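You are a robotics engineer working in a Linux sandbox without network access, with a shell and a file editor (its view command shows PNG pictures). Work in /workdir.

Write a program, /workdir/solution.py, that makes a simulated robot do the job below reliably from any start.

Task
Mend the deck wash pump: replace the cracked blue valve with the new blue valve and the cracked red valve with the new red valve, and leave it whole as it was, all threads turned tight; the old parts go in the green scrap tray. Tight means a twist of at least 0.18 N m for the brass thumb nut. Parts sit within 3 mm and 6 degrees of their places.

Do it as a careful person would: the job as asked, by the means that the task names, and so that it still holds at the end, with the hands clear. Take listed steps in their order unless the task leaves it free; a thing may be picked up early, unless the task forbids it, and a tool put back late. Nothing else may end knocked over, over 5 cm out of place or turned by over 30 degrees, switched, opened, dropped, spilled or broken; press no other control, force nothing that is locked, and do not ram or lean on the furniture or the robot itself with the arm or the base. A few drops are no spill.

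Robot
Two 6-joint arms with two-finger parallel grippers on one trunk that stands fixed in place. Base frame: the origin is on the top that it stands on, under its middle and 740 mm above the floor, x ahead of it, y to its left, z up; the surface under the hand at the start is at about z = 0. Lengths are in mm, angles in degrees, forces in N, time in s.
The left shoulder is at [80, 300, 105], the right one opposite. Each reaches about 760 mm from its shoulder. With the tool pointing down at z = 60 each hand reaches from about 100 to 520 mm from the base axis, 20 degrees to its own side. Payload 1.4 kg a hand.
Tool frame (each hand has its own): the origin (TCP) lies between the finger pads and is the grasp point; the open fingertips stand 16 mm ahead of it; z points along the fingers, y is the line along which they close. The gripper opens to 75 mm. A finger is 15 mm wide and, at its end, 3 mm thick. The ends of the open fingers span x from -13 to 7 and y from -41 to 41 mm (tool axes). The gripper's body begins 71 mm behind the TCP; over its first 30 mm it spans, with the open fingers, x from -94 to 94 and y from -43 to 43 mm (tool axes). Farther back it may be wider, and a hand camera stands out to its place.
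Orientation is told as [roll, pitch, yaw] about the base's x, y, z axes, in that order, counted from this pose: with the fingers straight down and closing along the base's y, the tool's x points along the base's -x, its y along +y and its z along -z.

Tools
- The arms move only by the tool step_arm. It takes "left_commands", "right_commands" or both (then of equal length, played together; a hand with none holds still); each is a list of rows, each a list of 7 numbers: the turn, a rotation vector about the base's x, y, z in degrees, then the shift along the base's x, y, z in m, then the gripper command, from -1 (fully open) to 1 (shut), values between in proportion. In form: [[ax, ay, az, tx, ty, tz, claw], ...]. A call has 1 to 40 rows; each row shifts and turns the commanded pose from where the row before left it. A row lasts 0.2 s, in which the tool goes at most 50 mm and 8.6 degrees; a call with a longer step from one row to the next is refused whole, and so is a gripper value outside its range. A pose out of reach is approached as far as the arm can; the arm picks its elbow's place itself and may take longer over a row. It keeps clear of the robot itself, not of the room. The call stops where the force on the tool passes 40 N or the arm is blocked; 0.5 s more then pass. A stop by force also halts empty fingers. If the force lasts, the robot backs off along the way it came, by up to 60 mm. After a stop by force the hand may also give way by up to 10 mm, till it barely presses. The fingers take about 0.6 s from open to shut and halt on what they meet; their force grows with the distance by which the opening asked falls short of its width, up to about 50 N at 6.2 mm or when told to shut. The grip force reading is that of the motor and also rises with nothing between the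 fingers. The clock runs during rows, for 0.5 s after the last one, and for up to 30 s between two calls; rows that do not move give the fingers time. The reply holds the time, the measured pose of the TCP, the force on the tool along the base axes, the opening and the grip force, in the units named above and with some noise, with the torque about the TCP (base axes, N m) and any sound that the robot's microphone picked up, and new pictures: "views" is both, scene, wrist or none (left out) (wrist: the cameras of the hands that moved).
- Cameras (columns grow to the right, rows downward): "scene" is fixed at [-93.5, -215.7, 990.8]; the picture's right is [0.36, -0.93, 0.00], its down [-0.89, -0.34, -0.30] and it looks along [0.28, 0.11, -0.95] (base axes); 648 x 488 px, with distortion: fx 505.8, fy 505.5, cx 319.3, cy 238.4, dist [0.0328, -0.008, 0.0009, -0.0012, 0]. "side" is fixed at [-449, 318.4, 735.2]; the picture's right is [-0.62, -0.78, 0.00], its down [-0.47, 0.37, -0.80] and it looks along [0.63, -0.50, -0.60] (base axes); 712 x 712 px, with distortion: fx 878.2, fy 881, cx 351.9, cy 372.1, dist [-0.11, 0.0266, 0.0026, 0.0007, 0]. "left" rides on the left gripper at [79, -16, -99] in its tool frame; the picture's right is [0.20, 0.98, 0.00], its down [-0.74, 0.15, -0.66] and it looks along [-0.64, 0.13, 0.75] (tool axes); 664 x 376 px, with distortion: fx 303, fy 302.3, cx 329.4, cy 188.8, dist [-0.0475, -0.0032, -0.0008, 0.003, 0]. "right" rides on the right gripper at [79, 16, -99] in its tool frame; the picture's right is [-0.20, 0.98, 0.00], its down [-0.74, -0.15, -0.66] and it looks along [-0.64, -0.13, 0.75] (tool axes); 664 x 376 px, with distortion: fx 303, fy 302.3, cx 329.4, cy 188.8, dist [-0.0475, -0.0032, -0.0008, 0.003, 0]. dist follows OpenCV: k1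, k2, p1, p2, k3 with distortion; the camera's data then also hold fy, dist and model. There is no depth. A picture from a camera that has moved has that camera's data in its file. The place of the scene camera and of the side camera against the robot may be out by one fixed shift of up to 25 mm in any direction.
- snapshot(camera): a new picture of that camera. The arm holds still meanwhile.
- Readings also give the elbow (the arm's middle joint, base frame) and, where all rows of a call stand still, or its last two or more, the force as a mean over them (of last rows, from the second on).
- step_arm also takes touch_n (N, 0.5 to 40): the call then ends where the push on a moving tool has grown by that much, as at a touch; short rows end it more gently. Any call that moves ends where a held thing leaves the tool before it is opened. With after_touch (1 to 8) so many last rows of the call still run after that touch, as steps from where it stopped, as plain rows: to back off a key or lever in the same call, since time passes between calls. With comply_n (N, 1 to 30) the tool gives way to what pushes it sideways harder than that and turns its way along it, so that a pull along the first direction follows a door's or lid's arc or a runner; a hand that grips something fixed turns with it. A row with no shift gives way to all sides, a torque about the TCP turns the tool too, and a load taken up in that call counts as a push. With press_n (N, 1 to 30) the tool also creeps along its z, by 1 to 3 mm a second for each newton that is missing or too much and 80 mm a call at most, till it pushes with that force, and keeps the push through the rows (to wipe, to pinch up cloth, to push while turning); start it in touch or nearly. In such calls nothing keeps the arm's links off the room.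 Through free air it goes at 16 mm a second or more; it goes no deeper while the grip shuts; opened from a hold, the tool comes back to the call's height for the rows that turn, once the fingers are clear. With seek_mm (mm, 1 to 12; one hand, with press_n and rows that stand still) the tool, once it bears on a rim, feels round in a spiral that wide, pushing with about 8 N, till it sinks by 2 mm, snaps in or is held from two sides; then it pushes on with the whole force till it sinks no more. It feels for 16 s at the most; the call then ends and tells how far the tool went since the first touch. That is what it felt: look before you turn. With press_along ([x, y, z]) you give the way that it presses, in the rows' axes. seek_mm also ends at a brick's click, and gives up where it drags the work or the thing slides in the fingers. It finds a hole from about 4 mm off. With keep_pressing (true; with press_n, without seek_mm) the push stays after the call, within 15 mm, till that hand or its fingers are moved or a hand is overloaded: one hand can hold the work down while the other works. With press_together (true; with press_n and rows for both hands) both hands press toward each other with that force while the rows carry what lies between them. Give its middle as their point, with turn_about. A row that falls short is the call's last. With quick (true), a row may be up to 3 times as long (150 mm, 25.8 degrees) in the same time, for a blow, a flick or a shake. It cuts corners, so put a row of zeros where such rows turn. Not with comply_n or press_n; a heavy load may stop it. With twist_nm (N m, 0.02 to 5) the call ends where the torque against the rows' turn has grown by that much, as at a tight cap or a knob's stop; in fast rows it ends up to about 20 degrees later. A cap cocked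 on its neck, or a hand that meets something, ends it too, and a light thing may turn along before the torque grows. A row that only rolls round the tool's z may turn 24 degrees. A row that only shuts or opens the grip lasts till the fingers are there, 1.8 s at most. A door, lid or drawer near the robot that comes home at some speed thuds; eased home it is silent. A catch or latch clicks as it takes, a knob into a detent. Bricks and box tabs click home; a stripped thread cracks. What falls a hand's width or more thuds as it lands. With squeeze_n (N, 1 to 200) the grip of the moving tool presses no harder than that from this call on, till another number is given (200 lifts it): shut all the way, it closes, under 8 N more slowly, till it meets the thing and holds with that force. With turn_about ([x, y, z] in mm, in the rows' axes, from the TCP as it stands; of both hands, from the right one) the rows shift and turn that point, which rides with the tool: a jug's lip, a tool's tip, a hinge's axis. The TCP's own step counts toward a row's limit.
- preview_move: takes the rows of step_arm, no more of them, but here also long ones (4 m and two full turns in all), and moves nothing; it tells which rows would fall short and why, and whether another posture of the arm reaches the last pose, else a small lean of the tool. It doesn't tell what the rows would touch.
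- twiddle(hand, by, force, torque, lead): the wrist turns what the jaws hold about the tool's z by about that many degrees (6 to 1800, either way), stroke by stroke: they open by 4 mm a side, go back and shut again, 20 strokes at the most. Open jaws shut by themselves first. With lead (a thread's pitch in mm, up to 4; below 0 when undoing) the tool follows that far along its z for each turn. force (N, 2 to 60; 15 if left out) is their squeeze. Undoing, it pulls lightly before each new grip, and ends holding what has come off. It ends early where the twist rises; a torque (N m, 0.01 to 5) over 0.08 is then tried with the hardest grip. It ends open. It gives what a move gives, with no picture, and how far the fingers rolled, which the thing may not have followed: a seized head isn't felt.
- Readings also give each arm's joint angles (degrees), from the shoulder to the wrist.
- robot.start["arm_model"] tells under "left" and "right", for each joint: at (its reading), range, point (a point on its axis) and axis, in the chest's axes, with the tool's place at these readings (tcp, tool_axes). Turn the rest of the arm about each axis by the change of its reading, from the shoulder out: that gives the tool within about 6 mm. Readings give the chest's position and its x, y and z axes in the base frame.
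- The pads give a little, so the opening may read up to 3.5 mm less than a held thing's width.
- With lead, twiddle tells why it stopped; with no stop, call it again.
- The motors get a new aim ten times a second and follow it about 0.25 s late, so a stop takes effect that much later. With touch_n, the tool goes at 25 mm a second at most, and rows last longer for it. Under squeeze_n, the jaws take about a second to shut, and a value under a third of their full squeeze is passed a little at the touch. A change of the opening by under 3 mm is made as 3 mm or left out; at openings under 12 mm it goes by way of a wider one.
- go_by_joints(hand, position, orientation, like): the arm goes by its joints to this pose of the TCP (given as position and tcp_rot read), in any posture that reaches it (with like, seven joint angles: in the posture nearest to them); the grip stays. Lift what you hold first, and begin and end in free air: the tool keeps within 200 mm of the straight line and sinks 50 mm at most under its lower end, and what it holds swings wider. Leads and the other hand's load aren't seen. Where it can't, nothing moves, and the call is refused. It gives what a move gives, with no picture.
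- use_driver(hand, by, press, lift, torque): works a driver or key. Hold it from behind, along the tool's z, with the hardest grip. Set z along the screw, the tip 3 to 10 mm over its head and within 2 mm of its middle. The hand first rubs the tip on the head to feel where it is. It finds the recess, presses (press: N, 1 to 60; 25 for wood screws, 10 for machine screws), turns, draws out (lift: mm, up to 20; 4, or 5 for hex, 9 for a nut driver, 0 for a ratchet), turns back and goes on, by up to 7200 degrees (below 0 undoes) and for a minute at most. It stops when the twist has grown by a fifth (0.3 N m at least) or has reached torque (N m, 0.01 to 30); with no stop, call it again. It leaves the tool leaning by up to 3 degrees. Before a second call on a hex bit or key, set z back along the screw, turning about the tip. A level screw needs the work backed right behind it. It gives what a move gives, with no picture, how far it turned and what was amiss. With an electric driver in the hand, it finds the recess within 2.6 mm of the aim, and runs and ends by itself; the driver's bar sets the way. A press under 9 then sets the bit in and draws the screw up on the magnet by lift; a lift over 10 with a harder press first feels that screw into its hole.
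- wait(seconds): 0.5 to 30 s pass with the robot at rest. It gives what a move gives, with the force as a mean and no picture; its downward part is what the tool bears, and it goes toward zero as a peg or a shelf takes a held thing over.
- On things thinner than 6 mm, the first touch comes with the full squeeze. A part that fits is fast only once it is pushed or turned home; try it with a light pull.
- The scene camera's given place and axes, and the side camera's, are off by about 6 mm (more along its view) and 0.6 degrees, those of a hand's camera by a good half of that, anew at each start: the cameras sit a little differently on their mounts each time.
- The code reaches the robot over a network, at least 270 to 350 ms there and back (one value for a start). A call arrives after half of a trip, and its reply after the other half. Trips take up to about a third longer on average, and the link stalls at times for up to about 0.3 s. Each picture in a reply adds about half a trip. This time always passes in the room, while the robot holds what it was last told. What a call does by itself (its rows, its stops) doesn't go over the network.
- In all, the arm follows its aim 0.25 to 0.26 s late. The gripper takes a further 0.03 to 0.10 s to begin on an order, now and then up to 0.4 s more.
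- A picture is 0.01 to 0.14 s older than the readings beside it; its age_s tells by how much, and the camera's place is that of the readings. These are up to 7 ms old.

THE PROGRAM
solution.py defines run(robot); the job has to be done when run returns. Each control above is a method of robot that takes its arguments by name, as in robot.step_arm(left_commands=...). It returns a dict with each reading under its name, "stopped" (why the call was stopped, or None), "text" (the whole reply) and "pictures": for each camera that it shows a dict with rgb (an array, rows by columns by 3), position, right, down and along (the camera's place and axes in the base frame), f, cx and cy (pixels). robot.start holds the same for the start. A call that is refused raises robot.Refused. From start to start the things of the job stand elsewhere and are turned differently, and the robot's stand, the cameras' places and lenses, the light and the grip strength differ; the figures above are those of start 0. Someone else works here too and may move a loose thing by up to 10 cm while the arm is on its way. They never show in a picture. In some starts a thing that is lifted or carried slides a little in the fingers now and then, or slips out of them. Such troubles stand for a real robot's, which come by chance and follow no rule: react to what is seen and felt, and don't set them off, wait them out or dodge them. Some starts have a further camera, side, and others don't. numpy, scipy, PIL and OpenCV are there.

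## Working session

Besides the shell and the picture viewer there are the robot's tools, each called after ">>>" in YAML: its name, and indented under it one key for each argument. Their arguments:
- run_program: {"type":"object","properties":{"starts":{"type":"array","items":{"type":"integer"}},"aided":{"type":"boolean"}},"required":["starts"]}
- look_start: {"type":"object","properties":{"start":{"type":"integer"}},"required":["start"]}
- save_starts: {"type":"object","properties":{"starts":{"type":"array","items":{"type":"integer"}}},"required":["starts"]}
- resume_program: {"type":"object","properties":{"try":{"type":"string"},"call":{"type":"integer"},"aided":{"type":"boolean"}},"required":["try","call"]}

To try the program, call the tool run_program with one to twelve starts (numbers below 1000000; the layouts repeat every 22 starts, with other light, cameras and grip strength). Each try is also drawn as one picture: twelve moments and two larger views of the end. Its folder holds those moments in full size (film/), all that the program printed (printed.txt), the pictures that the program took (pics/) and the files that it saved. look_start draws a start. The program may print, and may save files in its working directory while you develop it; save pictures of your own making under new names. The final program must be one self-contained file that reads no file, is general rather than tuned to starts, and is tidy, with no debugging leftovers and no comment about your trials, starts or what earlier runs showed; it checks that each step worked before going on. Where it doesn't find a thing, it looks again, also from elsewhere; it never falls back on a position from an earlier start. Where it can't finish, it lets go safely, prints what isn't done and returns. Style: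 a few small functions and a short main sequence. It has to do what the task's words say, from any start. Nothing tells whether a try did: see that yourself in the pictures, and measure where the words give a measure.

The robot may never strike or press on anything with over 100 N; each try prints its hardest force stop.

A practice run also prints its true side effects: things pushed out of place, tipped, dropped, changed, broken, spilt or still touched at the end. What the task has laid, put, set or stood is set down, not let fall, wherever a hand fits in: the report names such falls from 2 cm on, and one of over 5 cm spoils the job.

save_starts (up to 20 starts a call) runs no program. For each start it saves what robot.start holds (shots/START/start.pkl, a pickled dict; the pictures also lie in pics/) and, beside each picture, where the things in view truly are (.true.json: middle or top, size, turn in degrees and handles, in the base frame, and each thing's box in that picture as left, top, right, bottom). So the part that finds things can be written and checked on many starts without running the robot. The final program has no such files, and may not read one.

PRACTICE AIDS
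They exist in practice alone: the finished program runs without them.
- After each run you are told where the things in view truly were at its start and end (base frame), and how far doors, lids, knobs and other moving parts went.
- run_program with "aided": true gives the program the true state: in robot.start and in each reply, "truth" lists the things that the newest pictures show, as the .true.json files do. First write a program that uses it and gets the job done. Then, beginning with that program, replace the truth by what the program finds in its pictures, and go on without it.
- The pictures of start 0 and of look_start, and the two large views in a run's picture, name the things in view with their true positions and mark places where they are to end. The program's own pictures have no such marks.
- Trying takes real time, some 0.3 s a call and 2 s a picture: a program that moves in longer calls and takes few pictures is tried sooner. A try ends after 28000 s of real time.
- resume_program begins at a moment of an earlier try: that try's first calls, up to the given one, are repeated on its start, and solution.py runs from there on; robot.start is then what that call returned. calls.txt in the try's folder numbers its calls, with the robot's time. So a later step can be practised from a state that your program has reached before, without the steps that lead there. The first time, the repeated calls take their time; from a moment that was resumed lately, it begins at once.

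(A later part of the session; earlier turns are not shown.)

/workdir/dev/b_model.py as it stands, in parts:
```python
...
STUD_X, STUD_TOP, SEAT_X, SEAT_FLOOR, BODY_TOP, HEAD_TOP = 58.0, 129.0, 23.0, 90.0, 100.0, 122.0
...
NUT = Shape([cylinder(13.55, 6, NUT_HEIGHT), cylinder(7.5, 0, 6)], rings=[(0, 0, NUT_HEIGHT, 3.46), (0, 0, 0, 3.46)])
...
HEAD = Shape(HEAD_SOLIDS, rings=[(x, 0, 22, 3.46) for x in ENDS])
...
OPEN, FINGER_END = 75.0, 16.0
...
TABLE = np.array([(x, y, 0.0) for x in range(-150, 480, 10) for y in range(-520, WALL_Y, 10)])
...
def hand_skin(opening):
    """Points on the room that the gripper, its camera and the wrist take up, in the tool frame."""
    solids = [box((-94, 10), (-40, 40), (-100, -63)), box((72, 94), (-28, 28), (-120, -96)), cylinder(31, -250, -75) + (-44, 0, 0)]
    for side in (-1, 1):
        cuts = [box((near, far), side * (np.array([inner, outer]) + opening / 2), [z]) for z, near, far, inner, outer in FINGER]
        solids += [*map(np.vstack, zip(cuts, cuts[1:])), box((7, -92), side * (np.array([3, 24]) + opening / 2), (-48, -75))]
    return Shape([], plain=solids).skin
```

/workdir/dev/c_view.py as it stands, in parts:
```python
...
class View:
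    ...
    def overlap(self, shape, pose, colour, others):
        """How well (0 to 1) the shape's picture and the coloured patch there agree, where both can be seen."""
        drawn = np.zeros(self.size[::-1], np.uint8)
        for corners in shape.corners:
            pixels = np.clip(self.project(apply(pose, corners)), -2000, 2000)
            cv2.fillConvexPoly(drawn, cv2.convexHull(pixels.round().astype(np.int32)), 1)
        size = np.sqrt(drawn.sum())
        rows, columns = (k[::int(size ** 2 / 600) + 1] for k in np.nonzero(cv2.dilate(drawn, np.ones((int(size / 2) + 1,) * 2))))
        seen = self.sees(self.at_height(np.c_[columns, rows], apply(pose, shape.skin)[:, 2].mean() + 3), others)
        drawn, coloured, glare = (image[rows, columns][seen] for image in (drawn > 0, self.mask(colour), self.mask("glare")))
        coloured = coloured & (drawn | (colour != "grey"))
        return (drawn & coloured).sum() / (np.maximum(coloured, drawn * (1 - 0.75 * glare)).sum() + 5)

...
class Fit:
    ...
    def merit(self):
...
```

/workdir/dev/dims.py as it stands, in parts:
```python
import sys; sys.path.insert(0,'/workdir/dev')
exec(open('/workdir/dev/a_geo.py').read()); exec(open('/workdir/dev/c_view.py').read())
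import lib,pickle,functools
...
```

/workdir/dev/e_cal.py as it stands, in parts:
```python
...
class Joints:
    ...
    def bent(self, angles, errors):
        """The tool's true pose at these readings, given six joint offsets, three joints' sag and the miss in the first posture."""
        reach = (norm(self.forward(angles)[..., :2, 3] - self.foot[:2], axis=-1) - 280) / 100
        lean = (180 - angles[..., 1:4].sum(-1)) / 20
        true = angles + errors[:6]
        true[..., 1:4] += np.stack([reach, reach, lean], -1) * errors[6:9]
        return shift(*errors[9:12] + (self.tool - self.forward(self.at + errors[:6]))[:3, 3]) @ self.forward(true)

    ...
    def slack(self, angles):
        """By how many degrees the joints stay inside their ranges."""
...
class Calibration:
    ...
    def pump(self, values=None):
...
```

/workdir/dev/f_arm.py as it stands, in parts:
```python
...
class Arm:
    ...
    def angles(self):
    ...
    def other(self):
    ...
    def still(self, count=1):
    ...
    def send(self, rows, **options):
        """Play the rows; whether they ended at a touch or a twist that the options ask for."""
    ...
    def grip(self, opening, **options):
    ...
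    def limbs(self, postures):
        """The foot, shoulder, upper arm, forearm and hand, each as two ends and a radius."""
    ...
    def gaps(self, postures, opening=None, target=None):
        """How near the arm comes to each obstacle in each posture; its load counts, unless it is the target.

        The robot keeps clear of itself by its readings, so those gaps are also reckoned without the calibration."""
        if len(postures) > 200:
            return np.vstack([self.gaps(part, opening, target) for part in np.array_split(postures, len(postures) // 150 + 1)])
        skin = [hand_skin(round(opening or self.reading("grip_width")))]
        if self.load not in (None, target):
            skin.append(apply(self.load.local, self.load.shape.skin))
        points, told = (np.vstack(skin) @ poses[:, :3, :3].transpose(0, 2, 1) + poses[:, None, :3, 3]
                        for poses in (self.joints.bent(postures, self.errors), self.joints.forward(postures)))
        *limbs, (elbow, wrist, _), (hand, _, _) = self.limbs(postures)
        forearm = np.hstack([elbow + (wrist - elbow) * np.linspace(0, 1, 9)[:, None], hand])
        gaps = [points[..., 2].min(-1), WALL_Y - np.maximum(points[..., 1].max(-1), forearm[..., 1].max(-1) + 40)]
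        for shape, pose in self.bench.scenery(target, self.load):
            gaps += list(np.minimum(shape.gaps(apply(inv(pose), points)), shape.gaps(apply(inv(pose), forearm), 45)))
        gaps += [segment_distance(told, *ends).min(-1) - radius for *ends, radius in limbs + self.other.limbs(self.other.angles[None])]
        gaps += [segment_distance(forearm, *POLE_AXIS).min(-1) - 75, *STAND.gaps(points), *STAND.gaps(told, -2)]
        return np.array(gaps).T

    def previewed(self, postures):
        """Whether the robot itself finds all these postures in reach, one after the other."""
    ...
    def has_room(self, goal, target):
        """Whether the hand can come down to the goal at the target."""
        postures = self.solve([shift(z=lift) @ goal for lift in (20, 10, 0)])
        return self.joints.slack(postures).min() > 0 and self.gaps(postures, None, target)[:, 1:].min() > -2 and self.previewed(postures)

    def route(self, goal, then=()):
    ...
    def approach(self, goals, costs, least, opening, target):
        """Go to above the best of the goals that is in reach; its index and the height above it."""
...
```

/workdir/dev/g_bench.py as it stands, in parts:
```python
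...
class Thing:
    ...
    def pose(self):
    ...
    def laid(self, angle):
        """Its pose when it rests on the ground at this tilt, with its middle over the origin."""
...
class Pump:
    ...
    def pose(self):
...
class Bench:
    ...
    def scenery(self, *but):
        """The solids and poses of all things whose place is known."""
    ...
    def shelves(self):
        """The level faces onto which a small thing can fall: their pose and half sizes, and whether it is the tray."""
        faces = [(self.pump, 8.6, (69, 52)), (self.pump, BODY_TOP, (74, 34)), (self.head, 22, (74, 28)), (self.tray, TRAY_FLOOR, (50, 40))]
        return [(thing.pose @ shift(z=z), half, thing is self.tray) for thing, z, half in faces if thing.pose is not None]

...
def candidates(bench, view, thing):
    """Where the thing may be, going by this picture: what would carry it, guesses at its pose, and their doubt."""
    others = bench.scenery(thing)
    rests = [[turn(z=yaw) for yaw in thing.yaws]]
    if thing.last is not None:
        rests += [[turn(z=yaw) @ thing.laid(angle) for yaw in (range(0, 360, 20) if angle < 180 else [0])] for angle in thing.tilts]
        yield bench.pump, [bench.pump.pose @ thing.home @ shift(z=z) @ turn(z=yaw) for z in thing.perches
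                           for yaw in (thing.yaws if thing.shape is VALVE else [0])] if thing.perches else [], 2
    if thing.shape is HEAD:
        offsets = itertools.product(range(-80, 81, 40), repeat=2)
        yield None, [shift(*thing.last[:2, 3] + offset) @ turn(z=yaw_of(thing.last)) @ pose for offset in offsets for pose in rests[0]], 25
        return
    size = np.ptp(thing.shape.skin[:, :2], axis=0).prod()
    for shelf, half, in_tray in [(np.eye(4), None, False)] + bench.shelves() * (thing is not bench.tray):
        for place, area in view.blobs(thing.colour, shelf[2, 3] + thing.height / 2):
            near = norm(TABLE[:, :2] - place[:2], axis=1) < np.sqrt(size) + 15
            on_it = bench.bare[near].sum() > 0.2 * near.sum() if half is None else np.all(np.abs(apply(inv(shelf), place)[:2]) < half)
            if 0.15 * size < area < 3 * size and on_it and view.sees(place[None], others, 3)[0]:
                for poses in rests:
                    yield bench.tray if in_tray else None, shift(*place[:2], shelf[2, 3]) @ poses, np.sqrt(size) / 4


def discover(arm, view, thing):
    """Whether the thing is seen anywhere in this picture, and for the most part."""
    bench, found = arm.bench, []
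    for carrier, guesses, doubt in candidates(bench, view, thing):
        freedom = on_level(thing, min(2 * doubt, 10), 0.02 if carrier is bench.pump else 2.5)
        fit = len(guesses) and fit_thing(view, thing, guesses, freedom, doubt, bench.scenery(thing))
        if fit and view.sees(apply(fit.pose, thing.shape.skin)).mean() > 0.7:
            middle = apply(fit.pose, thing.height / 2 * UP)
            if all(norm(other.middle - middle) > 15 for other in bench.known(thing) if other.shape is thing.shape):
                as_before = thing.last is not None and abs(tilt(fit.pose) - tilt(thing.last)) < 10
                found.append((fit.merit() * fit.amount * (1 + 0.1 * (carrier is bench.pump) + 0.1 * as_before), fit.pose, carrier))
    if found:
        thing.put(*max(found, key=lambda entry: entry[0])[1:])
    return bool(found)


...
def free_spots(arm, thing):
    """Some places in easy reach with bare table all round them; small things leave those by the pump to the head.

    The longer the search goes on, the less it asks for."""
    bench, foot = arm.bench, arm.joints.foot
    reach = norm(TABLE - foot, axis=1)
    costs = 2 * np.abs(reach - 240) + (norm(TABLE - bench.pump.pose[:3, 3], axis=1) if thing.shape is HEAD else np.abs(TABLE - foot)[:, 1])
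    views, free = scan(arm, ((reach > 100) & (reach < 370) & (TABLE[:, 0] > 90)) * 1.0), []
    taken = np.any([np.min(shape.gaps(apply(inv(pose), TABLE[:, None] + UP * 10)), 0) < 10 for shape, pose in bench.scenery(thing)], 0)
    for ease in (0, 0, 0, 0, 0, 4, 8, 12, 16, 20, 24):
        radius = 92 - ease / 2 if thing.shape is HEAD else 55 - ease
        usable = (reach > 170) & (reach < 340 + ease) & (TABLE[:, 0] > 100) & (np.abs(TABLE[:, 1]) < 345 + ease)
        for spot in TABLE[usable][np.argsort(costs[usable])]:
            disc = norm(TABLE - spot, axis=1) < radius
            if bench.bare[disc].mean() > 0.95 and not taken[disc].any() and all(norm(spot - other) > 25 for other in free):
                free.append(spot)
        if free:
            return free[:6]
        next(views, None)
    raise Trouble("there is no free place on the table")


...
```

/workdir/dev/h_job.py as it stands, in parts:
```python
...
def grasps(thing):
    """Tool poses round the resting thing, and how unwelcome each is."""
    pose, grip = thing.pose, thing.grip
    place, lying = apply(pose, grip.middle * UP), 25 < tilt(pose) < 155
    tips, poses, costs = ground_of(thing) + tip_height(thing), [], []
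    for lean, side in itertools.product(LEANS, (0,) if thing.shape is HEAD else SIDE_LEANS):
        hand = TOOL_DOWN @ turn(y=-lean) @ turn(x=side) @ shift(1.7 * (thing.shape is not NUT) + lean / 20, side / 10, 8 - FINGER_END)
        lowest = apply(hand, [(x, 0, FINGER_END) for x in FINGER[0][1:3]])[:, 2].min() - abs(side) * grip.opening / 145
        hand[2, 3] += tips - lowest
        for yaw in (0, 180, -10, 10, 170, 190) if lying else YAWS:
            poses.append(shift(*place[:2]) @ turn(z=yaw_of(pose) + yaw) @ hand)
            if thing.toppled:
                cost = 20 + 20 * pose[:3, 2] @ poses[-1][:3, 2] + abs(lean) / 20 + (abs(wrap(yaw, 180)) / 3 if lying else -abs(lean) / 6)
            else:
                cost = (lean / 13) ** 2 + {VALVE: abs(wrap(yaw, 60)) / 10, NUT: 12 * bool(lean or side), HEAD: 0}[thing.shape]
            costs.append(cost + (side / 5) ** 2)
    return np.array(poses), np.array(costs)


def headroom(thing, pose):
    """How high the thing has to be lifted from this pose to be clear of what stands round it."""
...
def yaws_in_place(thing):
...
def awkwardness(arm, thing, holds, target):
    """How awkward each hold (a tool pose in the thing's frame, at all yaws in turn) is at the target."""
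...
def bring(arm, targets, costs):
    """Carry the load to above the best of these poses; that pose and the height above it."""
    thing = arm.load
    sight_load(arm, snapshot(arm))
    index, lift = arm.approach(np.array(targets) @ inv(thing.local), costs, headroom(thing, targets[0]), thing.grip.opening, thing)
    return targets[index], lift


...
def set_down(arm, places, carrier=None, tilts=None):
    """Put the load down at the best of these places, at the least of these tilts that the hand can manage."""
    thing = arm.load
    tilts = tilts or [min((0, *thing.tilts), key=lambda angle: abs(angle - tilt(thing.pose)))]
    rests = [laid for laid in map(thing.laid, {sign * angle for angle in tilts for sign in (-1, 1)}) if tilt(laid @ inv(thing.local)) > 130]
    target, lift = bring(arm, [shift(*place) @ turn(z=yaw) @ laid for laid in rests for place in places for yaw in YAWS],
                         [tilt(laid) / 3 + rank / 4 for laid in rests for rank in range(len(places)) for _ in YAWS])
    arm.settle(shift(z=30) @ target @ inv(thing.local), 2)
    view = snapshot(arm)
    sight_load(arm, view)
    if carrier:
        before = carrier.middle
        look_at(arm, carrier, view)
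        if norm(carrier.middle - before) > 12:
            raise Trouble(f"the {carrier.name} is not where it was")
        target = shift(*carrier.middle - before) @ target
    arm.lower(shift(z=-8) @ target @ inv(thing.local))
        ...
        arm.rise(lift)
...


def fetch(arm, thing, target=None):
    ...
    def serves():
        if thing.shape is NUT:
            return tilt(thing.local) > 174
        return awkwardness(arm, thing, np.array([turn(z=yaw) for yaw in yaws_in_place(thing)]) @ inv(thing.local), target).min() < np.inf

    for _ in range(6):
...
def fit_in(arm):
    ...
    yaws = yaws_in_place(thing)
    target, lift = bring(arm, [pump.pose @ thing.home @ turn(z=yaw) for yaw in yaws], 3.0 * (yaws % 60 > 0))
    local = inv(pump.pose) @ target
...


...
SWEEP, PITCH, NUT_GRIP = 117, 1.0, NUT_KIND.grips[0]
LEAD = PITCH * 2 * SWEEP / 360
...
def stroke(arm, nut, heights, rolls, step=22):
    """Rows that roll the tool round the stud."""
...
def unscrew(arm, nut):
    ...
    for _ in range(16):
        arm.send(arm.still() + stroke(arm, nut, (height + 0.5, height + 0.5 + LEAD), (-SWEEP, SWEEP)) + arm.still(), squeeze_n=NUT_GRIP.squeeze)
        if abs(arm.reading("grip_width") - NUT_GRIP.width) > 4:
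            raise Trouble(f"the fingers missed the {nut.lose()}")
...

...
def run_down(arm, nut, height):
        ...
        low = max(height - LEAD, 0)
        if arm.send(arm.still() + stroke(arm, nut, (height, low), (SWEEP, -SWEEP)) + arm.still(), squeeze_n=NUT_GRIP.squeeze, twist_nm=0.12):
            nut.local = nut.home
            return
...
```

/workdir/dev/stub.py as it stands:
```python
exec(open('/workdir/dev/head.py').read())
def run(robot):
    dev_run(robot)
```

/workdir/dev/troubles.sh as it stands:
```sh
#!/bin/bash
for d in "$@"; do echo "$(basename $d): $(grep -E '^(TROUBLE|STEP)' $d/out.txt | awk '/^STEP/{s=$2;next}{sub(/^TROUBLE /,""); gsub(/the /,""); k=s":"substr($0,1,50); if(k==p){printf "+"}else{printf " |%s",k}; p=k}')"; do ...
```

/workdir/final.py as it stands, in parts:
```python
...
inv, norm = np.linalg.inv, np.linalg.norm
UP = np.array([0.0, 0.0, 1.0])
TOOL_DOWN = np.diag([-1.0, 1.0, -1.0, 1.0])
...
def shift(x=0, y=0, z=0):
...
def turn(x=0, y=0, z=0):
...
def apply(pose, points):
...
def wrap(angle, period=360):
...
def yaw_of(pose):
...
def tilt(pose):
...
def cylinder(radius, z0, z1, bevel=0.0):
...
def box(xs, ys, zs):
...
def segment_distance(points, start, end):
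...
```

```bash
cd /workdir; cat > /tmp/p.py <<'EOF'
import sys; sys.path.insert(0,'dev'); from sub import sub
sub('dev/b_model.py',('''box((72, 94), (-28, 28), (-120, -96)), cylinder(31''','''box((72, 94), (-28, 28), (-120, -96)),
              cylinder(31'''))
sub('dev/c_view.py',('''        rows, columns = (k[::int(size ** 2 / 600) + 1] for k in np.nonzero(cv2.dilate(drawn, np.ones((int(size / 2) + 1,) * 2))))
''','''        around = cv2.dilate(drawn, np.ones((int(size / 2) + 1,) * 2))
        rows, columns = (k[::int(size ** 2 / 600) + 1] for k in np.nonzero(around))
'''))
sub('dev/e_cal.py',('''"""The tool's true pose at these readings, given six joint offsets, three joints' sag and the miss in the first posture."""''',
'''"""The tool's true pose at these readings, given six joint offsets, three joints' sag and a shift."""'''))
sub('dev/f_arm.py',('''        gaps += [segment_distance(told, *ends).min(-1) - radius for *ends, radius in limbs + self.other.limbs(self.other.angles[None])]
''','''        limbs += self.other.limbs(self.other.angles[None])
        gaps += [segment_distance(told, *ends).min(-1) - radius for *ends, radius in limbs]
'''),
('''        return self.joints.slack(postures).min() > 0 and self.gaps(postures, None, target)[:, 1:].min() > -2 and self.previewed(postures)
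''','''        clear = self.joints.slack(postures).min() > 0 and self.gaps(postures, None, target)[:, 1:].min() > -2
        return clear and self.previewed(postures)
'''))
sub('dev/g_bench.py',('''(self.pump, BODY_TOP, (74, 34)), (self.head, 22''','''(self.pump, BODY_TOP, (74, 34)),
                 (self.head, 22'''),
('''        rests += [[turn(z=yaw) @ thing.laid(angle) for yaw in (range(0, 360, 20) if angle < 180 else [0])] for angle in thing.tilts]
''','''        rests += [[turn(z=yaw) @ thing.laid(angle) for yaw in (range(0, 360, 20) if angle < 180 else [0])]
                  for angle in thing.tilts]
'''),
('''        offsets = itertools.product(range(-80, 81, 40), repeat=2)
        yield None, [shift(*thing.last[:2, 3] + offset) @ turn(z=yaw_of(thing.last)) @ pose for offset in offsets for pose in rests[0]], 25
''','''        places = thing.last[:2, 3] + list(itertools.product(range(-80, 81, 40), repeat=2))
        yield None, [shift(*place) @ turn(z=yaw_of(thing.last)) @ pose for place in places for pose in rests[0]], 25
'''),
('''            near = norm(TABLE[:, :2] - place[:2], axis=1) < np.sqrt(size) + 15
            on_it = bench.bare[near].sum() > 0.2 * near.sum() if half is None else np.all(np.abs(apply(inv(shelf), place)[:2]) < half)
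''','''            if half is None:
                near = norm(TABLE[:, :2] - place[:2], axis=1) < np.sqrt(size) + 15
                on_it = bench.bare[near].sum() > 0.2 * near.sum()
            else:
                on_it = np.all(np.abs(apply(inv(shelf), place)[:2]) < half)
'''),
('''                found.append((fit.merit() * fit.amount * (1 + 0.1 * (carrier is bench.pump) + 0.1 * as_before), fit.pose, carrier))
''','''                favour = 1 + 0.1 * (carrier is bench.pump) + 0.1 * as_before
                found.append((fit.merit() * fit.amount * favour, fit.pose, carrier))
'''),
('''    costs = 2 * np.abs(reach - 240) + (norm(TABLE - bench.pump.pose[:3, 3], axis=1) if thing.shape is HEAD else np.abs(TABLE - foot)[:, 1])
''','''    aside = norm(TABLE - bench.pump.pose[:3, 3], axis=1) if thing.shape is HEAD else np.abs(TABLE - foot)[:, 1]
    costs = 2 * np.abs(reach - 240) + aside
'''),
('''    taken = np.any([np.min(shape.gaps(apply(inv(pose), TABLE[:, None] + UP * 10)), 0) < 10 for shape, pose in bench.scenery(thing)], 0)
''','''    above = TABLE[:, None] + UP * 10
    taken = np.any([np.min(shape.gaps(apply(inv(pose), above)), 0) < 10 for shape, pose in bench.scenery(thing)], 0)
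'''))
sub('dev/h_job.py',
('''        hand = TOOL_DOWN @ turn(y=-lean) @ turn(x=side) @ shift(1.7 * (thing.shape is not NUT) + lean / 20, side / 10, 8 - FINGER_END)
''','''        offset = shift(1.7 * (thing.shape is not NUT) + lean / 20, side / 10, 8 - FINGER_END)
        hand = TOOL_DOWN @ turn(y=-lean) @ turn(x=side) @ offset
'''),
('''                cost = 20 + 20 * pose[:3, 2] @ poses[-1][:3, 2] + abs(lean) / 20 + (abs(wrap(yaw, 180)) / 3 if lying else -abs(lean) / 6)
''','''                cost = 20 + 20 * pose[:3, 2] @ poses[-1][:3, 2] + abs(lean) / 20
                cost += abs(wrap(yaw, 180)) / 3 if lying else -abs(lean) / 6
'''),
('''    index, lift = arm.approach(np.array(targets) @ inv(thing.local), costs, headroom(thing, targets[0]), thing.grip.opening, thing)
''','''    goals = np.array(targets) @ inv(thing.local)
    index, lift = arm.approach(goals, costs, headroom(thing, targets[0]), thing.grip.opening, thing)
'''),
('''    rests = [laid for laid in map(thing.laid, {sign * angle for angle in tilts for sign in (-1, 1)}) if tilt(laid @ inv(thing.local)) > 130]
''','''    rests = map(thing.laid, {sign * angle for angle in tilts for sign in (-1, 1)})
    rests = [laid for laid in rests if tilt(laid @ inv(thing.local)) > 130]
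'''),
('''        return awkwardness(arm, thing, np.array([turn(z=yaw) for yaw in yaws_in_place(thing)]) @ inv(thing.local), target).min() < np.inf
''','''        holds = np.array([turn(z=yaw) for yaw in yaws_in_place(thing)]) @ inv(thing.local)
        return awkwardness(arm, thing, holds, target).min() < np.inf
'''),
('''        arm.send(arm.still() + stroke(arm, nut, (height + 0.5, height + 0.5 + LEAD), (-SWEEP, SWEEP)) + arm.still(), squeeze_n=NUT_GRIP.squeeze)
''','''        rows = stroke(arm, nut, (height + 0.5, height + 0.5 + LEAD), (-SWEEP, SWEEP))
        arm.send(arm.still() + rows + arm.still(), squeeze_n=NUT_GRIP.squeeze)
'''),
('''        if arm.send(arm.still() + stroke(arm, nut, (height, low), (SWEEP, -SWEEP)) + arm.still(), squeeze_n=NUT_GRIP.squeeze, twist_nm=0.12):
''','''        rows = stroke(arm, nut, (height, low), (SWEEP, -SWEEP))
        if arm.send(arm.still() + rows + arm.still(), squeeze_n=NUT_GRIP.squeeze, twist_nm=0.12):
'''),
('3.0 * (yaws % 60 > 0)','6.0 * (yaws % 60 > 0)'))
EOF
python /tmp/p.py; python dev/build.py; cp dev/stub.py solution.py; timeout 500 python dev/t_smoke.py 11 2>&1 | tail -5
```

```text
1725 lines, longest 128
11 [ 330.   -260.05] [300.01  70.04] [289.99 190.04] 709.4 79s
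```

>>> run_program:
  starts: [132,133,134,135,136,137,138,139,140,141,142,143]
  aided: true

```text
start 132: the program ran to its end; ended at 1035 s after 512 calls; force stops 0; side effects: none; picture: runs/036_start132/film.png
truly, at the start (base frame, mm): deck wash pump middle [199.0, -50.0, 65.0], turned -107.0 degrees; new blue valve middle [1.0, -126.0, 13.0], turned -89.0 degrees; new red valve middle [63.0, -74.0, 13.0], turned -58.0 degrees; black pump head middle [201.0, -50.0, 120.0], turned -107.0 degrees; brass thumb nut middle [218.0, 5.0, 130.0], turned -107.0 degrees; brass thumb nut middle [184.0, -106.0, 130.0], turned -107.0 degrees; green scrap tray top [241.0, -246.0, 4.0], turned 109.0 degrees; green scrap tray middle [241.0, -246.0, 13.0], turned -71.0 degrees; pump leaflet middle [467.0, -85.0, 133.0], turned -75.0 degrees; brown plug middle [342.0, -523.0, 7.0], turned 0.0 degrees; purple plug middle [256.0, -523.0, 7.0], turned 0.0 degrees; orange plug middle [299.0, -547.0, 7.0], turned 0.0 degrees; grey plug middle [213.0, -547.0, 7.0], turned 0.0 degrees
truly, at the end (base frame, mm): deck wash pump middle [199.0, -49.0, 65.0], turned -107.0 degrees; new blue valve middle [207.0, -29.0, 102.0], turned 137.0 degrees; new red valve middle [194.0, -72.0, 102.0], turned -46.0 degrees; black pump head middle [201.0, -49.0, 120.0], turned -107.0 degrees; brass thumb nut middle [218.0, 5.0, 130.0], turned 158.0 degrees; brass thumb nut middle [184.0, -106.0, 130.0], turned 57.0 degrees; cracked blue valve middle [237.0, -224.0, 17.0], turned -164.0 degrees; cracked red valve middle [252.0, -267.0, 17.0], turned -164.0 degrees; green scrap tray top [241.0, -246.0, 4.0], turned 109.0 degrees; green scrap tray middle [241.0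, -246.0, 13.0], turned -71.0 degrees; purple plug middle [256.0, -523.0, 7.0], turned 0.0 degrees; grey plug middle [213.0, -547.0, 7.0], turned 0.0 degrees; brown plug middle [342.0, -523.0, 7.0], turned 0.0 degrees; orange plug middle [299.0, -547.0, 7.0], turned 0.0 degrees; pump leaflet middle [467.0, -85.0, 133.0], turned -75.0 degrees
done

start 133: the program ran to its end; ended at 1047 s after 489 calls; force stops 0; side effects: none; picture: runs/036_start133/film.png
truly, at the start (base frame, mm): deck wash pump middle [164.0, -21.0, 65.0], turned -89.0 degrees; new blue valve middle [55.0, -108.0, 13.0], turned -88.0 degrees; new red valve middle [166.0, -163.0, 13.0], turned -82.0 degrees; black pump head middle [166.0, -21.0, 120.0], turned -89.0 degrees; brass thumb nut middle [165.0, 37.0, 130.0], turned -89.0 degrees; brass thumb nut middle [168.0, -79.0, 130.0], turned -89.0 degrees; green scrap tray top [203.0, -257.0, 4.0], turned 86.0 degrees; green scrap tray middle [203.0, -257.0, 13.0], turned -94.0 degrees; brown plug middle [342.0, -523.0, 7.0], turned 0.0 degrees; purple plug middle [256.0, -523.0, 7.0], turned 0.0 degrees; orange plug middle [299.0, -547.0, 7.0], turned 0.0 degrees; pump leaflet middle [497.0, -9.0, 133.0], turned -94.0 degrees; grey plug middle [213.0, -547.0, 7.0], turned 0.0 degrees
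truly, at the end (base frame, mm): deck wash pump middle [164.0, -21.0, 65.0], turned -91.0 degrees; new blue valve middle [167.0, 2.0, 102.0], turned -166.0 degrees; new red valve middle [167.0, -44.0, 102.0], turned 24.0 degrees; black pump head middle [167.0, -20.0, 120.0], turned -91.0 degrees; brass thumb nut middle [168.0, 37.0, 130.0], turned 32.0 degrees; brass thumb nut middle [166.0, -79.0, 130.0], turned 68.0 degrees; cracked blue valve middle [204.0, -233.0, 17.0], turned -90.0 degrees; cracked red valve middle [204.0, -277.0, 17.0], turned -90.0 degrees; green scrap tray top [203.0, -257.0, 4.0], turned 86.0 degrees; green scrap tray middle [203.0, -257.0, 13.0], turned -94.0 degrees; purple plug middle [256.0, -523.0, 7.0], turned 0.0 degrees; grey plug middle [213.0, -547.0, 7.0], turned 0.0 degrees; brown plug middle [342.0, -523.0, 7.0], turned 0.0 degrees; orange plug middle [299.0, -547.0, 7.0], turned 0.0 degrees; pump leaflet middle [497.0, -9.0, 133.0], turned -94.0 degrees
done

start 134: the program ran to its end; ended at 1101 s after 530 calls; force stops 0; side effects: none; picture: runs/036_start134/film.png
truly, at the start (base frame, mm): deck wash pump middle [165.0, -8.0, 65.0], turned -108.0 degrees; new blue valve middle [6.0, -152.0, 13.0], turned -59.0 degrees; new red valve middle [94.0, -155.0, 13.0], turned -72.0 degrees; black pump head middle [168.0, -9.0, 120.0], turned -108.0 degrees; brass thumb nut middle [185.0, 46.0, 130.0], turned -108.0 degrees; brass thumb nut middle [150.0, -64.0, 130.0], turned -108.0 degrees; green scrap tray top [181.0, -183.0, 4.0], turned 90.0 degrees; green scrap tray middle [181.0, -183.0, 13.0], turned -90.0 degrees; pump leaflet middle [402.0, -96.0, 133.0], turned -78.0 degrees; brown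 plug middle [292.0, -523.0, 7.0], turned 0.0 degrees; purple plug middle [206.0, -523.0, 7.0], turned 0.0 degrees; orange plug middle [249.0, -547.0, 7.0], turned 0.0 degrees; grey plug middle [163.0, -547.0, 7.0], turned 0.0 degrees
truly, at the end (base frame, mm): deck wash pump middle [165.0, -9.0, 65.0], turned -108.0 degrees; new blue valve middle [174.0, 13.0, 102.0], turned -168.0 degrees; new red valve middle [160.0, -31.0, 102.0], turned -165.0 degrees; black pump head middle [168.0, -10.0, 120.0], turned -108.0 degrees; brass thumb nut middle [185.0, 46.0, 130.0], turned 42.0 degrees; brass thumb nut middle [150.0, -65.0, 130.0], turned 104.0 degrees; cracked blue valve middle [187.0, -164.0, 17.0], turned -180.0 degrees; cracked red valve middle [182.0, -201.0, 17.0], turned -90.0 degrees; green scrap tray top [181.0, -183.0, 4.0], turned 90.0 degrees; green scrap tray middle [181.0, -183.0, 13.0], turned -90.0 degrees; pump leaflet middle [402.0, -96.0, 133.0], turned -78.0 degrees; purple plug middle [206.0, -523.0, 7.0], turned 0.0 degrees; brown plug middle [292.0, -523.0, 7.0], turned 0.0 degrees; orange plug middle [249.0, -547.0, 7.0], turned 0.0 degrees; grey plug middle [163.0, -547.0, 7.0], turned 0.0 degrees
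done

start 135: the program ran to its end; ended at 1110 s after 521 calls; force stops 0; side effects: none; picture: runs/036_start135/film.png
truly, at the start (base frame, mm): deck wash pump middle [145.0, -24.0, 65.0], turned -103.0 degrees; new blue valve middle [30.0, -169.0, 13.0], turned -84.0 degrees; new red valve middle [125.0, -158.0, 13.0], turned -57.0 degrees; black pump head middle [148.0, -24.0, 120.0], turned -103.0 degrees; brass thumb nut middle [160.0, 32.0, 130.0], turned -103.0 degrees; brass thumb nut middle [135.0, -81.0, 130.0], turned -103.0 degrees; green scrap tray top [233.0, -264.0, 4.0], turned 107.0 degrees; green scrap tray middle [233.0, -264.0, 13.0], turned -73.0 degrees; pump leaflet middle [475.0, -155.0, 133.0], turned -86.0 degrees; brown plug middle [342.0, -523.0, 7.0], turned 0.0 degrees; purple plug middle [256.0, -523.0, 7.0], turned 0.0 degrees; orange plug middle [299.0, -547.0, 7.0], turned 0.0 degrees; grey plug middle [213.0, -547.0, 7.0], turned 0.0 degrees
truly, at the end (base frame, mm): deck wash pump middle [146.0, -23.0, 65.0], turned -103.0 degrees; new blue valve middle [153.0, -2.0, 102.0], turned 2.0 degrees; new red valve middle [143.0, -47.0, 102.0], turned 17.0 degrees; black pump head middle [148.0, -23.0, 120.0], turned -103.0 degrees; brass thumb nut middle [161.0, 33.0, 130.0], turned 8.0 degrees; brass thumb nut middle [135.0, -80.0, 130.0], turned 51.0 degrees; cracked blue valve middle [247.0, -290.0, 17.0], turned 153.0 degrees; cracked red valve middle [229.0, -299.0, 14.0], turned 13.0 degrees; green scrap tray top [233.0, -264.0, 4.0], turned 107.0 degrees; green scrap tray middle [233.0, -264.0, 13.0], turned -73.0 degrees; purple plug middle [256.0, -523.0, 7.0], turned 0.0 degrees; pump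 leaflet middle [475.0, -155.0, 133.0], turned -86.0 degrees; grey plug middle [213.0, -547.0, 7.0], turned 0.0 degrees; brown plug middle [342.0, -523.0, 7.0], turned 0.0 degrees; orange plug middle [299.0, -547.0, 7.0], turned 0.0 degrees
done

start 136: the program ran to its end; ended at 1063 s after 509 calls; force stops 0; side effects: none; picture: runs/036_start136/film.png
truly, at the start (base frame, mm): deck wash pump middle [168.0, -39.0, 65.0], turned -84.0 degrees; new blue valve middle [176.0, -230.0, 13.0], turned -76.0 degrees; new red valve middle [127.0, -169.0, 13.0], turned -83.0 degrees; black pump head middle [170.0, -39.0, 120.0], turned -84.0 degrees; brass thumb nut middle [165.0, 19.0, 130.0], turned -84.0 degrees; brass thumb nut middle [176.0, -96.0, 130.0], turned -84.0 degrees; green scrap tray top [296.0, -231.0, 4.0], turned 86.0 degrees; green scrap tray middle [296.0, -231.0, 13.0], turned -94.0 degrees; brown plug middle [342.0, -523.0, 7.0], turned 0.0 degrees; purple plug middle [256.0, -523.0, 7.0], turned 0.0 degrees; orange plug middle [299.0, -547.0, 7.0], turned 0.0 degrees; pump leaflet middle [501.0, -89.0, 133.0], turned -99.0 degrees; grey plug middle [213.0, -547.0, 7.0], turned 0.0 degrees
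truly, at the end (base frame, mm): deck wash pump middle [167.0, -39.0, 65.0], turned -87.0 degrees; new red valve middle [170.0, -61.0, 102.0], turned 98.0 degrees; black pump head middle [169.0, -38.0, 120.0], turned -87.0 degrees; brass thumb nut middle [166.0, 19.0, 130.0], turned 38.0 degrees; brass thumb nut middle [173.0, -97.0, 130.0], turned 51.0 degrees; cracked blue valve middle [303.0, -210.0, 17.0], turned -179.0 degrees; cracked red valve middle [299.0, -255.0, 17.0], turned -179.0 degrees; green scrap tray top [296.0, -231.0, 4.0], turned 86.0 degrees; green scrap tray middle [296.0, -231.0, 13.0], turned -94.0 degrees; purple plug middle [256.0, -523.0, 7.0], turned 0.0 degrees; grey plug middle [213.0, -547.0, 7.0], turned 0.0 degrees; brown plug middle [342.0, -523.0, 7.0], turned 0.0 degrees; orange plug middle [299.0, -547.0, 7.0], turned 0.0 degrees; pump leaflet middle [501.0, -89.0, 133.0], turned -99.0 degrees
done

start 137: the program ran to its end; ended at 1060 s after 511 calls; force stops 0; side effects: none; picture: runs/036_start137/film.png
truly, at the start (base frame, mm): deck wash pump middle [159.0, 18.0, 65.0], turned -108.0 degrees; new blue valve middle [51.0, -96.0, 13.0], turned -57.0 degrees; new red valve middle [100.0, -109.0, 13.0], turned -71.0 degrees; black pump head middle [161.0, 17.0, 120.0], turned -108.0 degrees; brass thumb nut middle [179.0, 72.0, 130.0], turned -108.0 degrees; brass thumb nut middle [143.0, -38.0, 130.0], turned -108.0 degrees; green scrap tray top [227.0, -192.0, 4.0], turned 86.0 degrees; green scrap tray middle [227.0, -192.0, 13.0], turned -94.0 degrees; brown plug middle [342.0, -523.0, 7.0], turned 0.0 degrees; pump leaflet middle [446.0, 58.0, 133.0], turned -87.0 degrees; purple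 plug middle [256.0, -523.0, 7.0], turned 0.0 degrees; orange plug middle [299.0, -547.0, 7.0], turned 0.0 degrees; grey plug middle [213.0, -547.0, 7.0], turned 0.0 degrees
truly, at the end (base frame, mm): deck wash pump middle [160.0, 18.0, 65.0], turned -109.0 degrees; new blue valve middle [170.0, 39.0, 102.0], turned 4.0 degrees; new red valve middle [155.0, -4.0, 102.0], turned 10.0 degrees; black pump head middle [162.0, 17.0, 120.0], turned -109.0 degrees; brass thumb nut middle [181.0, 72.0, 130.0], turned 20.0 degrees; brass thumb nut middle [144.0, -38.0, 130.0], turned 45.0 degrees; cracked blue valve middle [228.0, -167.0, 17.0], turned -150.0 degrees; cracked red valve middle [226.0, -211.0, 17.0], turned -90.0 degrees; green scrap tray top [227.0, -192.0, 4.0], turned 86.0 degrees; green scrap tray middle [227.0, -192.0, 13.0], turned -94.0 degrees; purple plug middle [256.0, -523.0, 7.0], turned 0.0 degrees; grey plug middle [213.0, -547.0, 7.0], turned 0.0 degrees; brown plug middle [342.0, -523.0, 7.0], turned 0.0 degrees; orange plug middle [299.0, -547.0, 7.0], turned 0.0 degrees; pump leaflet middle [446.0, 58.0, 133.0], turned -87.0 degrees
done

start 138: the program ran to its end; ended at 1092 s after 500 calls; force stops 0; side effects: none; picture: runs/036_start138/film.png
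truly, at the start (base frame, mm): deck wash pump middle [166.0, -16.0, 65.0], turned -96.0 degrees; new blue valve middle [-92.0, -104.0, 13.0], turned -97.0 degrees; new red valve middle [76.0, -133.0, 13.0], turned -97.0 degrees; black pump head middle [168.0, -17.0, 120.0], turned -96.0 degrees; brass thumb nut middle [174.0, 41.0, 130.0], turned -96.0 degrees; brass thumb nut middle [162.0, -74.0, 130.0], turned -96.0 degrees; green scrap tray top [166.0, -237.0, 4.0], turned 91.0 degrees; green scrap tray middle [166.0, -237.0, 13.0], turned -89.0 degrees; brown plug middle [292.0, -523.0, 7.0], turned 0.0 degrees; pump leaflet middle [405.0, -58.0, 133.0], turned -81.0 degrees; purple plug middle [206.0, -523.0, 7.0], turned 0.0 degrees; orange plug middle [249.0, -547.0, 7.0], turned 0.0 degrees; grey plug middle [163.0, -547.0, 7.0], turned 0.0 degrees
truly, at the end (base frame, mm): deck wash pump middle [166.0, -16.0, 65.0], turned -97.0 degrees; new blue valve middle [171.0, 6.0, 102.0], turned -161.0 degrees; new red valve middle [166.0, -39.0, 102.0], turned 163.0 degrees; black pump head middle [168.0, -16.0, 120.0], turned -97.0 degrees; brass thumb nut middle [175.0, 41.0, 130.0], turned 23.0 degrees; brass thumb nut middle [162.0, -74.0, 130.0], turned 61.0 degrees; cracked blue valve middle [168.0, -209.0, 17.0], turned -89.0 degrees; cracked red valve middle [169.0, -262.0, 17.0], turned 105.0 degrees; green scrap tray top [166.0, -237.0, 4.0], turned 91.0 degrees; green scrap tray middle [166.0, -237.0, 13.0], turned -89.0 degrees; purple plug middle [206.0, -523.0, 7.0], turned 0.0 degrees; brown plug middle [292.0, -523.0, 7.0], turned 0.0 degrees; orange plug middle [249.0, -547.0, 7.0], turned 0.0 degrees; grey plug middle [163.0, -547.0,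 7.0], turned 0.0 degrees; pump leaflet middle [405.0, -58.0, 133.0], turned -81.0 degrees
done

start 139: the program ran to its end; ended at 1090 s after 499 calls; force stops 0; side effects: none; picture: runs/036_start139/film.png
truly, at the start (base frame, mm): deck wash pump middle [159.0, -32.0, 65.0], turned -96.0 degrees; new blue valve middle [10.0, -167.0, 13.0], turned -105.0 degrees; new red valve middle [95.0, -164.0, 13.0], turned -67.0 degrees; black pump head middle [162.0, -32.0, 120.0], turned -96.0 degrees; brass thumb nut middle [168.0, 26.0, 130.0], turned -96.0 degrees; brass thumb nut middle [156.0, -90.0, 130.0], turned -96.0 degrees; green scrap tray top [217.0, -227.0, 4.0], turned 70.0 degrees; green scrap tray middle [217.0, -227.0, 13.0], turned -110.0 degrees; brown plug middle [342.0, -523.0, 7.0], turned 0.0 degrees; purple plug middle [256.0, -523.0, 7.0], turned 0.0 degrees; orange plug middle [299.0, -547.0, 7.0], turned 0.0 degrees; pump leaflet middle [445.0, -44.0, 133.0], turned -87.0 degrees; grey plug middle [213.0, -547.0, 7.0], turned 0.0 degrees
truly, at the end (base frame, mm): deck wash pump middle [159.0, -32.0, 65.0], turned -98.0 degrees; new blue valve middle [165.0, -10.0, 102.0], turned 38.0 degrees; new red valve middle [158.0, -56.0, 102.0], turned -104.0 degrees; black pump head middle [161.0, -33.0, 120.0], turned -98.0 degrees; brass thumb nut middle [169.0, 25.0, 130.0], turned 45.0 degrees; brass thumb nut middle [154.0, -90.0, 130.0], turned -59.0 degrees; cracked blue valve middle [212.0, -240.0, 17.0], turned -105.0 degrees; cracked red valve middle [226.0, -202.0, 17.0], turned -105.0 degrees; green scrap tray top [217.0, -227.0, 4.0], turned 70.0 degrees; green scrap tray middle [217.0, -227.0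, 13.0], turned -110.0 degrees; purple plug middle [256.0, -523.0, 7.0], turned 0.0 degrees; grey plug middle [213.0, -547.0, 7.0], turned 0.0 degrees; brown plug middle [342.0, -523.0, 7.0], turned 0.0 degrees; orange plug middle [299.0, -547.0, 7.0], turned 0.0 degrees; pump leaflet middle [445.0, -44.0, 133.0], turned -87.0 degrees
done

start 140: the program ran to its end; ended at 1032 s after 492 calls; force stops 0; side effects: none; picture: runs/036_start140/film.png
truly, at the start (base frame, mm): deck wash pump middle [186.0, -39.0, 65.0], turned -67.0 degrees; new blue valve middle [61.0, -87.0, 13.0], turned -63.0 degrees; new red valve middle [99.0, -190.0, 13.0], turned -87.0 degrees; black pump head middle [189.0, -38.0, 120.0], turned -67.0 degrees; brass thumb nut middle [166.0, 16.0, 130.0], turned -67.0 degrees; brass thumb nut middle [212.0, -91.0, 130.0], turned -67.0 degrees; green scrap tray top [250.0, -219.0, 4.0], turned 102.0 degrees; green scrap tray middle [250.0, -219.0, 13.0], turned -78.0 degrees; brown plug middle [342.0, -523.0, 7.0], turned 0.0 degrees; purple plug middle [256.0, -523.0, 7.0], turned 0.0 degrees; orange plug middle [299.0, -547.0, 7.0], turned 0.0 degrees; pump leaflet middle [452.0, 35.0, 133.0], turned -88.0 degrees; grey plug middle [213.0, -547.0, 7.0], turned 0.0 degrees
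truly, at the end (base frame, mm): deck wash pump middle [188.0, -37.0, 65.0], turned -68.0 degrees; new blue valve middle [181.0, -15.0, 102.0], turned -12.0 degrees; black pump head middle [189.0, -36.0, 120.0], turned -68.0 degrees; brass thumb nut middle [168.0, 17.0, 130.0], turned 68.0 degrees; brass thumb nut middle [211.0, -90.0, 130.0], turned 101.0 degrees; cracked blue valve middle [249.0, -196.0, 17.0], turned -149.0 degrees; cracked red valve middle [258.0, -240.0, 17.0], turned -164.0 degrees; green scrap tray top [250.0, -219.0, 4.0], turned 102.0 degrees; green scrap tray middle [250.0, -219.0, 13.0], turned -78.0 degrees; purple plug middle [256.0, -523.0, 7.0], turned 0.0 degrees; grey plug middle [213.0, -547.0, 7.0], turned 0.0 degrees; brown plug middle [342.0, -523.0, 7.0], turned 0.0 degrees; orange plug middle [299.0, -547.0, 7.0], turned 0.0 degrees; pump leaflet middle [452.0, 35.0, 133.0], turned -88.0 degrees
done

start 141: the program ran to its end; ended at 1139 s after 531 calls; force stops 0; side effects: none; picture: runs/036_start141/film.png
truly, at the start (base frame, mm): deck wash pump middle [162.0, -13.0, 65.0], turned -93.0 degrees; new blue valve middle [6.0, -154.0, 13.0], turned -103.0 degrees; new red valve middle [118.0, -123.0, 13.0], turned -70.0 degrees; black pump head middle [165.0, -13.0, 120.0], turned -93.0 degrees; brass thumb nut middle [167.0, 45.0, 130.0], turned -93.0 degrees; brass thumb nut middle [162.0, -71.0, 130.0], turned -93.0 degrees; green scrap tray top [217.0, -203.0, 4.0], turned 108.0 degrees; green scrap tray middle [217.0, -203.0, 13.0], turned -72.0 degrees; brown plug middle [292.0, -523.0, 7.0], turned 0.0 degrees; pump leaflet middle [455.0, 53.0, 133.0], turned -95.0 degrees; orange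 plug middle [249.0, -547.0, 7.0], turned 0.0 degrees; purple plug middle [206.0, -523.0, 7.0], turned 0.0 degrees
truly, at the end (base frame, mm): deck wash pump middle [163.0, -12.0, 65.0], turned -95.0 degrees; new blue valve middle [167.0, 11.0, 102.0], turned -33.0 degrees; black pump head middle [165.0, -12.0, 120.0], turned -95.0 degrees; brass thumb nut middle [170.0, 46.0, 130.0], turned 54.0 degrees; brass thumb nut middle [160.0, -70.0, 130.0], turned 75.0 degrees; cracked blue valve middle [215.0, -180.0, 17.0], turned -150.0 degrees; cracked red valve middle [223.0, -222.0, 17.0], turned -74.0 degrees; green scrap tray top [217.0, -203.0, 4.0], turned 108.0 degrees; green scrap tray middle [217.0, -203.0, 13.0], turned -72.0 degrees; purple plug middle [206.0, -523.0, 7.0], turned 0.0 degrees; brown plug middle [292.0, -523.0, 7.0], turned 0.0 degrees; orange plug middle [249.0, -547.0, 7.0], turned 0.0 degrees; grey plug middle [163.0, -547.0, 7.0], turned 0.0 degrees; pump leaflet middle [455.0, 53.0, 133.0], turned -95.0 degrees
done

start 142: the program ran to its end; ended at 536 s after 224 calls; force stops 0; side effects: none; picture: runs/036_start142/film.png
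truly, at the start (base frame, mm): deck wash pump middle [176.0, 17.0, 65.0], turned -123.0 degrees; new blue valve middle [-5.0, -163.0, 13.0], turned -90.0 degrees; new red valve middle [69.0, -124.0, 13.0], turned -57.0 degrees; black pump head middle [178.0, 15.0, 120.0], turned -123.0 degrees; brass thumb nut middle [210.0, 64.0, 130.0], turned -123.0 degrees; brass thumb nut middle [146.0, -33.0, 130.0], turned -123.0 degrees; green scrap tray top [254.0, -235.0, 4.0], turned 93.0 degrees; green scrap tray middle [254.0, -235.0, 13.0], turned -87.0 degrees; pump leaflet middle [454.0, -143.0, 133.0], turned -100.0 degrees; brown plug middle [342.0, -523.0, 7.0], turned 0.0 degrees; purple plug middle [256.0, -523.0, 7.0], turned 0.0 degrees; orange plug middle [299.0, -547.0, 7.0], turned 0.0 degrees; grey plug middle [213.0, -547.0, 7.0], turned 0.0 degrees
truly, at the end (base frame, mm): deck wash pump middle [176.0, 16.0, 65.0], turned -123.0 degrees; new blue valve middle [-5.0, -163.0, 13.0], turned -90.0 degrees; new red valve middle [69.0, -124.0, 13.0], turned -57.0 degrees; black pump head middle [178.0, 14.0, 120.0], turned -124.0 degrees; brass thumb nut middle [191.0, 98.0, 14.0], turned 78.0 degrees; brass thumb nut middle [232.0, -119.0, 8.0], turned -97.0 degrees; green scrap tray top [254.0, -235.0, 4.0], turned 93.0 degrees; green scrap tray middle [254.0, -235.0, 13.0], turned -87.0 degrees; purple plug middle [256.0, -523.0, 7.0], turned 0.0 degrees; pump leaflet middle [454.0, -143.0, 133.0], turned -100.0 degrees; grey plug middle [213.0, -547.0, 7.0], turned 0.0 degrees; brown plug middle [342.0, -523.0, 7.0], turned 0.0 degrees; orange plug middle [299.0, -547.0, 7.0], turned 0.0 degrees
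FAILED step 3 in park
  File "h_job", line 66, in pick
  File "f_arm", line 279, in approach
<run_path>.OutOfReach: the left hand finds no way in for the thumb nut

start 143: the program ran to its end; ended at 1198 s after 546 calls; force stops 0; side effects: none; picture: runs/036_start143/film.png
truly, at the start (base frame, mm): deck wash pump middle [156.0, -46.0, 65.0], turned -103.0 degrees; new blue valve middle [49.0, -79.0, 13.0], turned -100.0 degrees; new red valve middle [87.0, -175.0, 13.0], turned -128.0 degrees; black pump head middle [158.0, -47.0, 120.0], turned -103.0 degrees; brass thumb nut middle [171.0, 10.0, 130.0], turned -103.0 degrees; brass thumb nut middle [146.0, -103.0, 130.0], turned -103.0 degrees; green scrap tray top [221.0, -246.0, 4.0], turned 77.0 degrees; green scrap tray middle [221.0, -246.0, 13.0], turned -103.0 degrees; brown plug middle [342.0, -523.0, 7.0], turned 0.0 degrees; pump leaflet middle [503.0, 7.0, 133.0], turned -98.0 degrees; grey plug middle [213.0, -547.0, 7.0], turned 0.0 degrees
truly, at the end (base frame, mm): deck wash pump middle [156.0, -46.0, 65.0], turned -104.0 degrees; new blue valve middle [164.0, -25.0, 102.0], turned 0.0 degrees; new red valve middle [152.0, -69.0, 102.0], turned -133.0 degrees; black pump head middle [158.0, -46.0, 120.0], turned -105.0 degrees; brass thumb nut middle [173.0, 9.0, 130.0], turned 26.0 degrees; brass thumb nut middle [144.0, -103.0, 130.0], turned 58.0 degrees; cracked blue valve middle [228.0, -223.0, 17.0], turned -105.0 degrees; cracked red valve middle [219.0, -268.0, 17.0], turned -105.0 degrees; green scrap tray top [221.0, -246.0, 4.0], turned 77.0 degrees; green scrap tray middle [221.0, -246.0, 13.0], turned -103.0 degrees; purple plug middle [256.0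, -523.0, 7.0], turned 0.0 degrees; grey plug middle [213.0, -547.0, 7.0], turned 0.0 degrees; brown plug middle [342.0, -523.0, 7.0], turned 0.0 degrees; orange plug middle [299.0, -547.0, 7.0], turned 0.0 degrees; pump leaflet middle [503.0, 7.0, 133.0], turned -98.0 degrees
done
```

```bash
cd /workdir; bash dev/troubles.sh runs/036_* | cut -c1-420; grep -E '^(fit in|sought)' runs/036_*/out.txt | awk '$NF>4' | cut -c1-70
```

```text
036_start132: 
036_start133: 
036_start134:  |11:thumb nut has left fingers
036_start135:  |6:new blue valve is not where it was |7:cracked red valve has left fingers
036_start136: 
036_start137: 
036_start138: 
036_start139: 
036_start140: 
036_start141:  |9:pump head is not between fingers |11:thumb nut has left fingers
036_start142:  |3:thumb nut has left fingers |3:thumb nut is not where it was+++++ |3:left hand finds no way in for thumb nut |3:right hand finds no way in for thumb nut |3:left hand finds no way in for thumb nut |3:right hand finds no way in for thumb nut |3:left hand finds no way in for thumb nut
036_start143:  |8:there is no room for this grasp on new red valve
runs/036_start143/out.txt:fit in new blue valve 6.3878137222682625
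runs/036_start143/out.txt:fit in new red valve 11.558748889850676
runs/036_start143/out.txt:sought new red valve 6.336524010316481
runs/036_start143/out.txt:fit in new red valve 6.877741264098361
```

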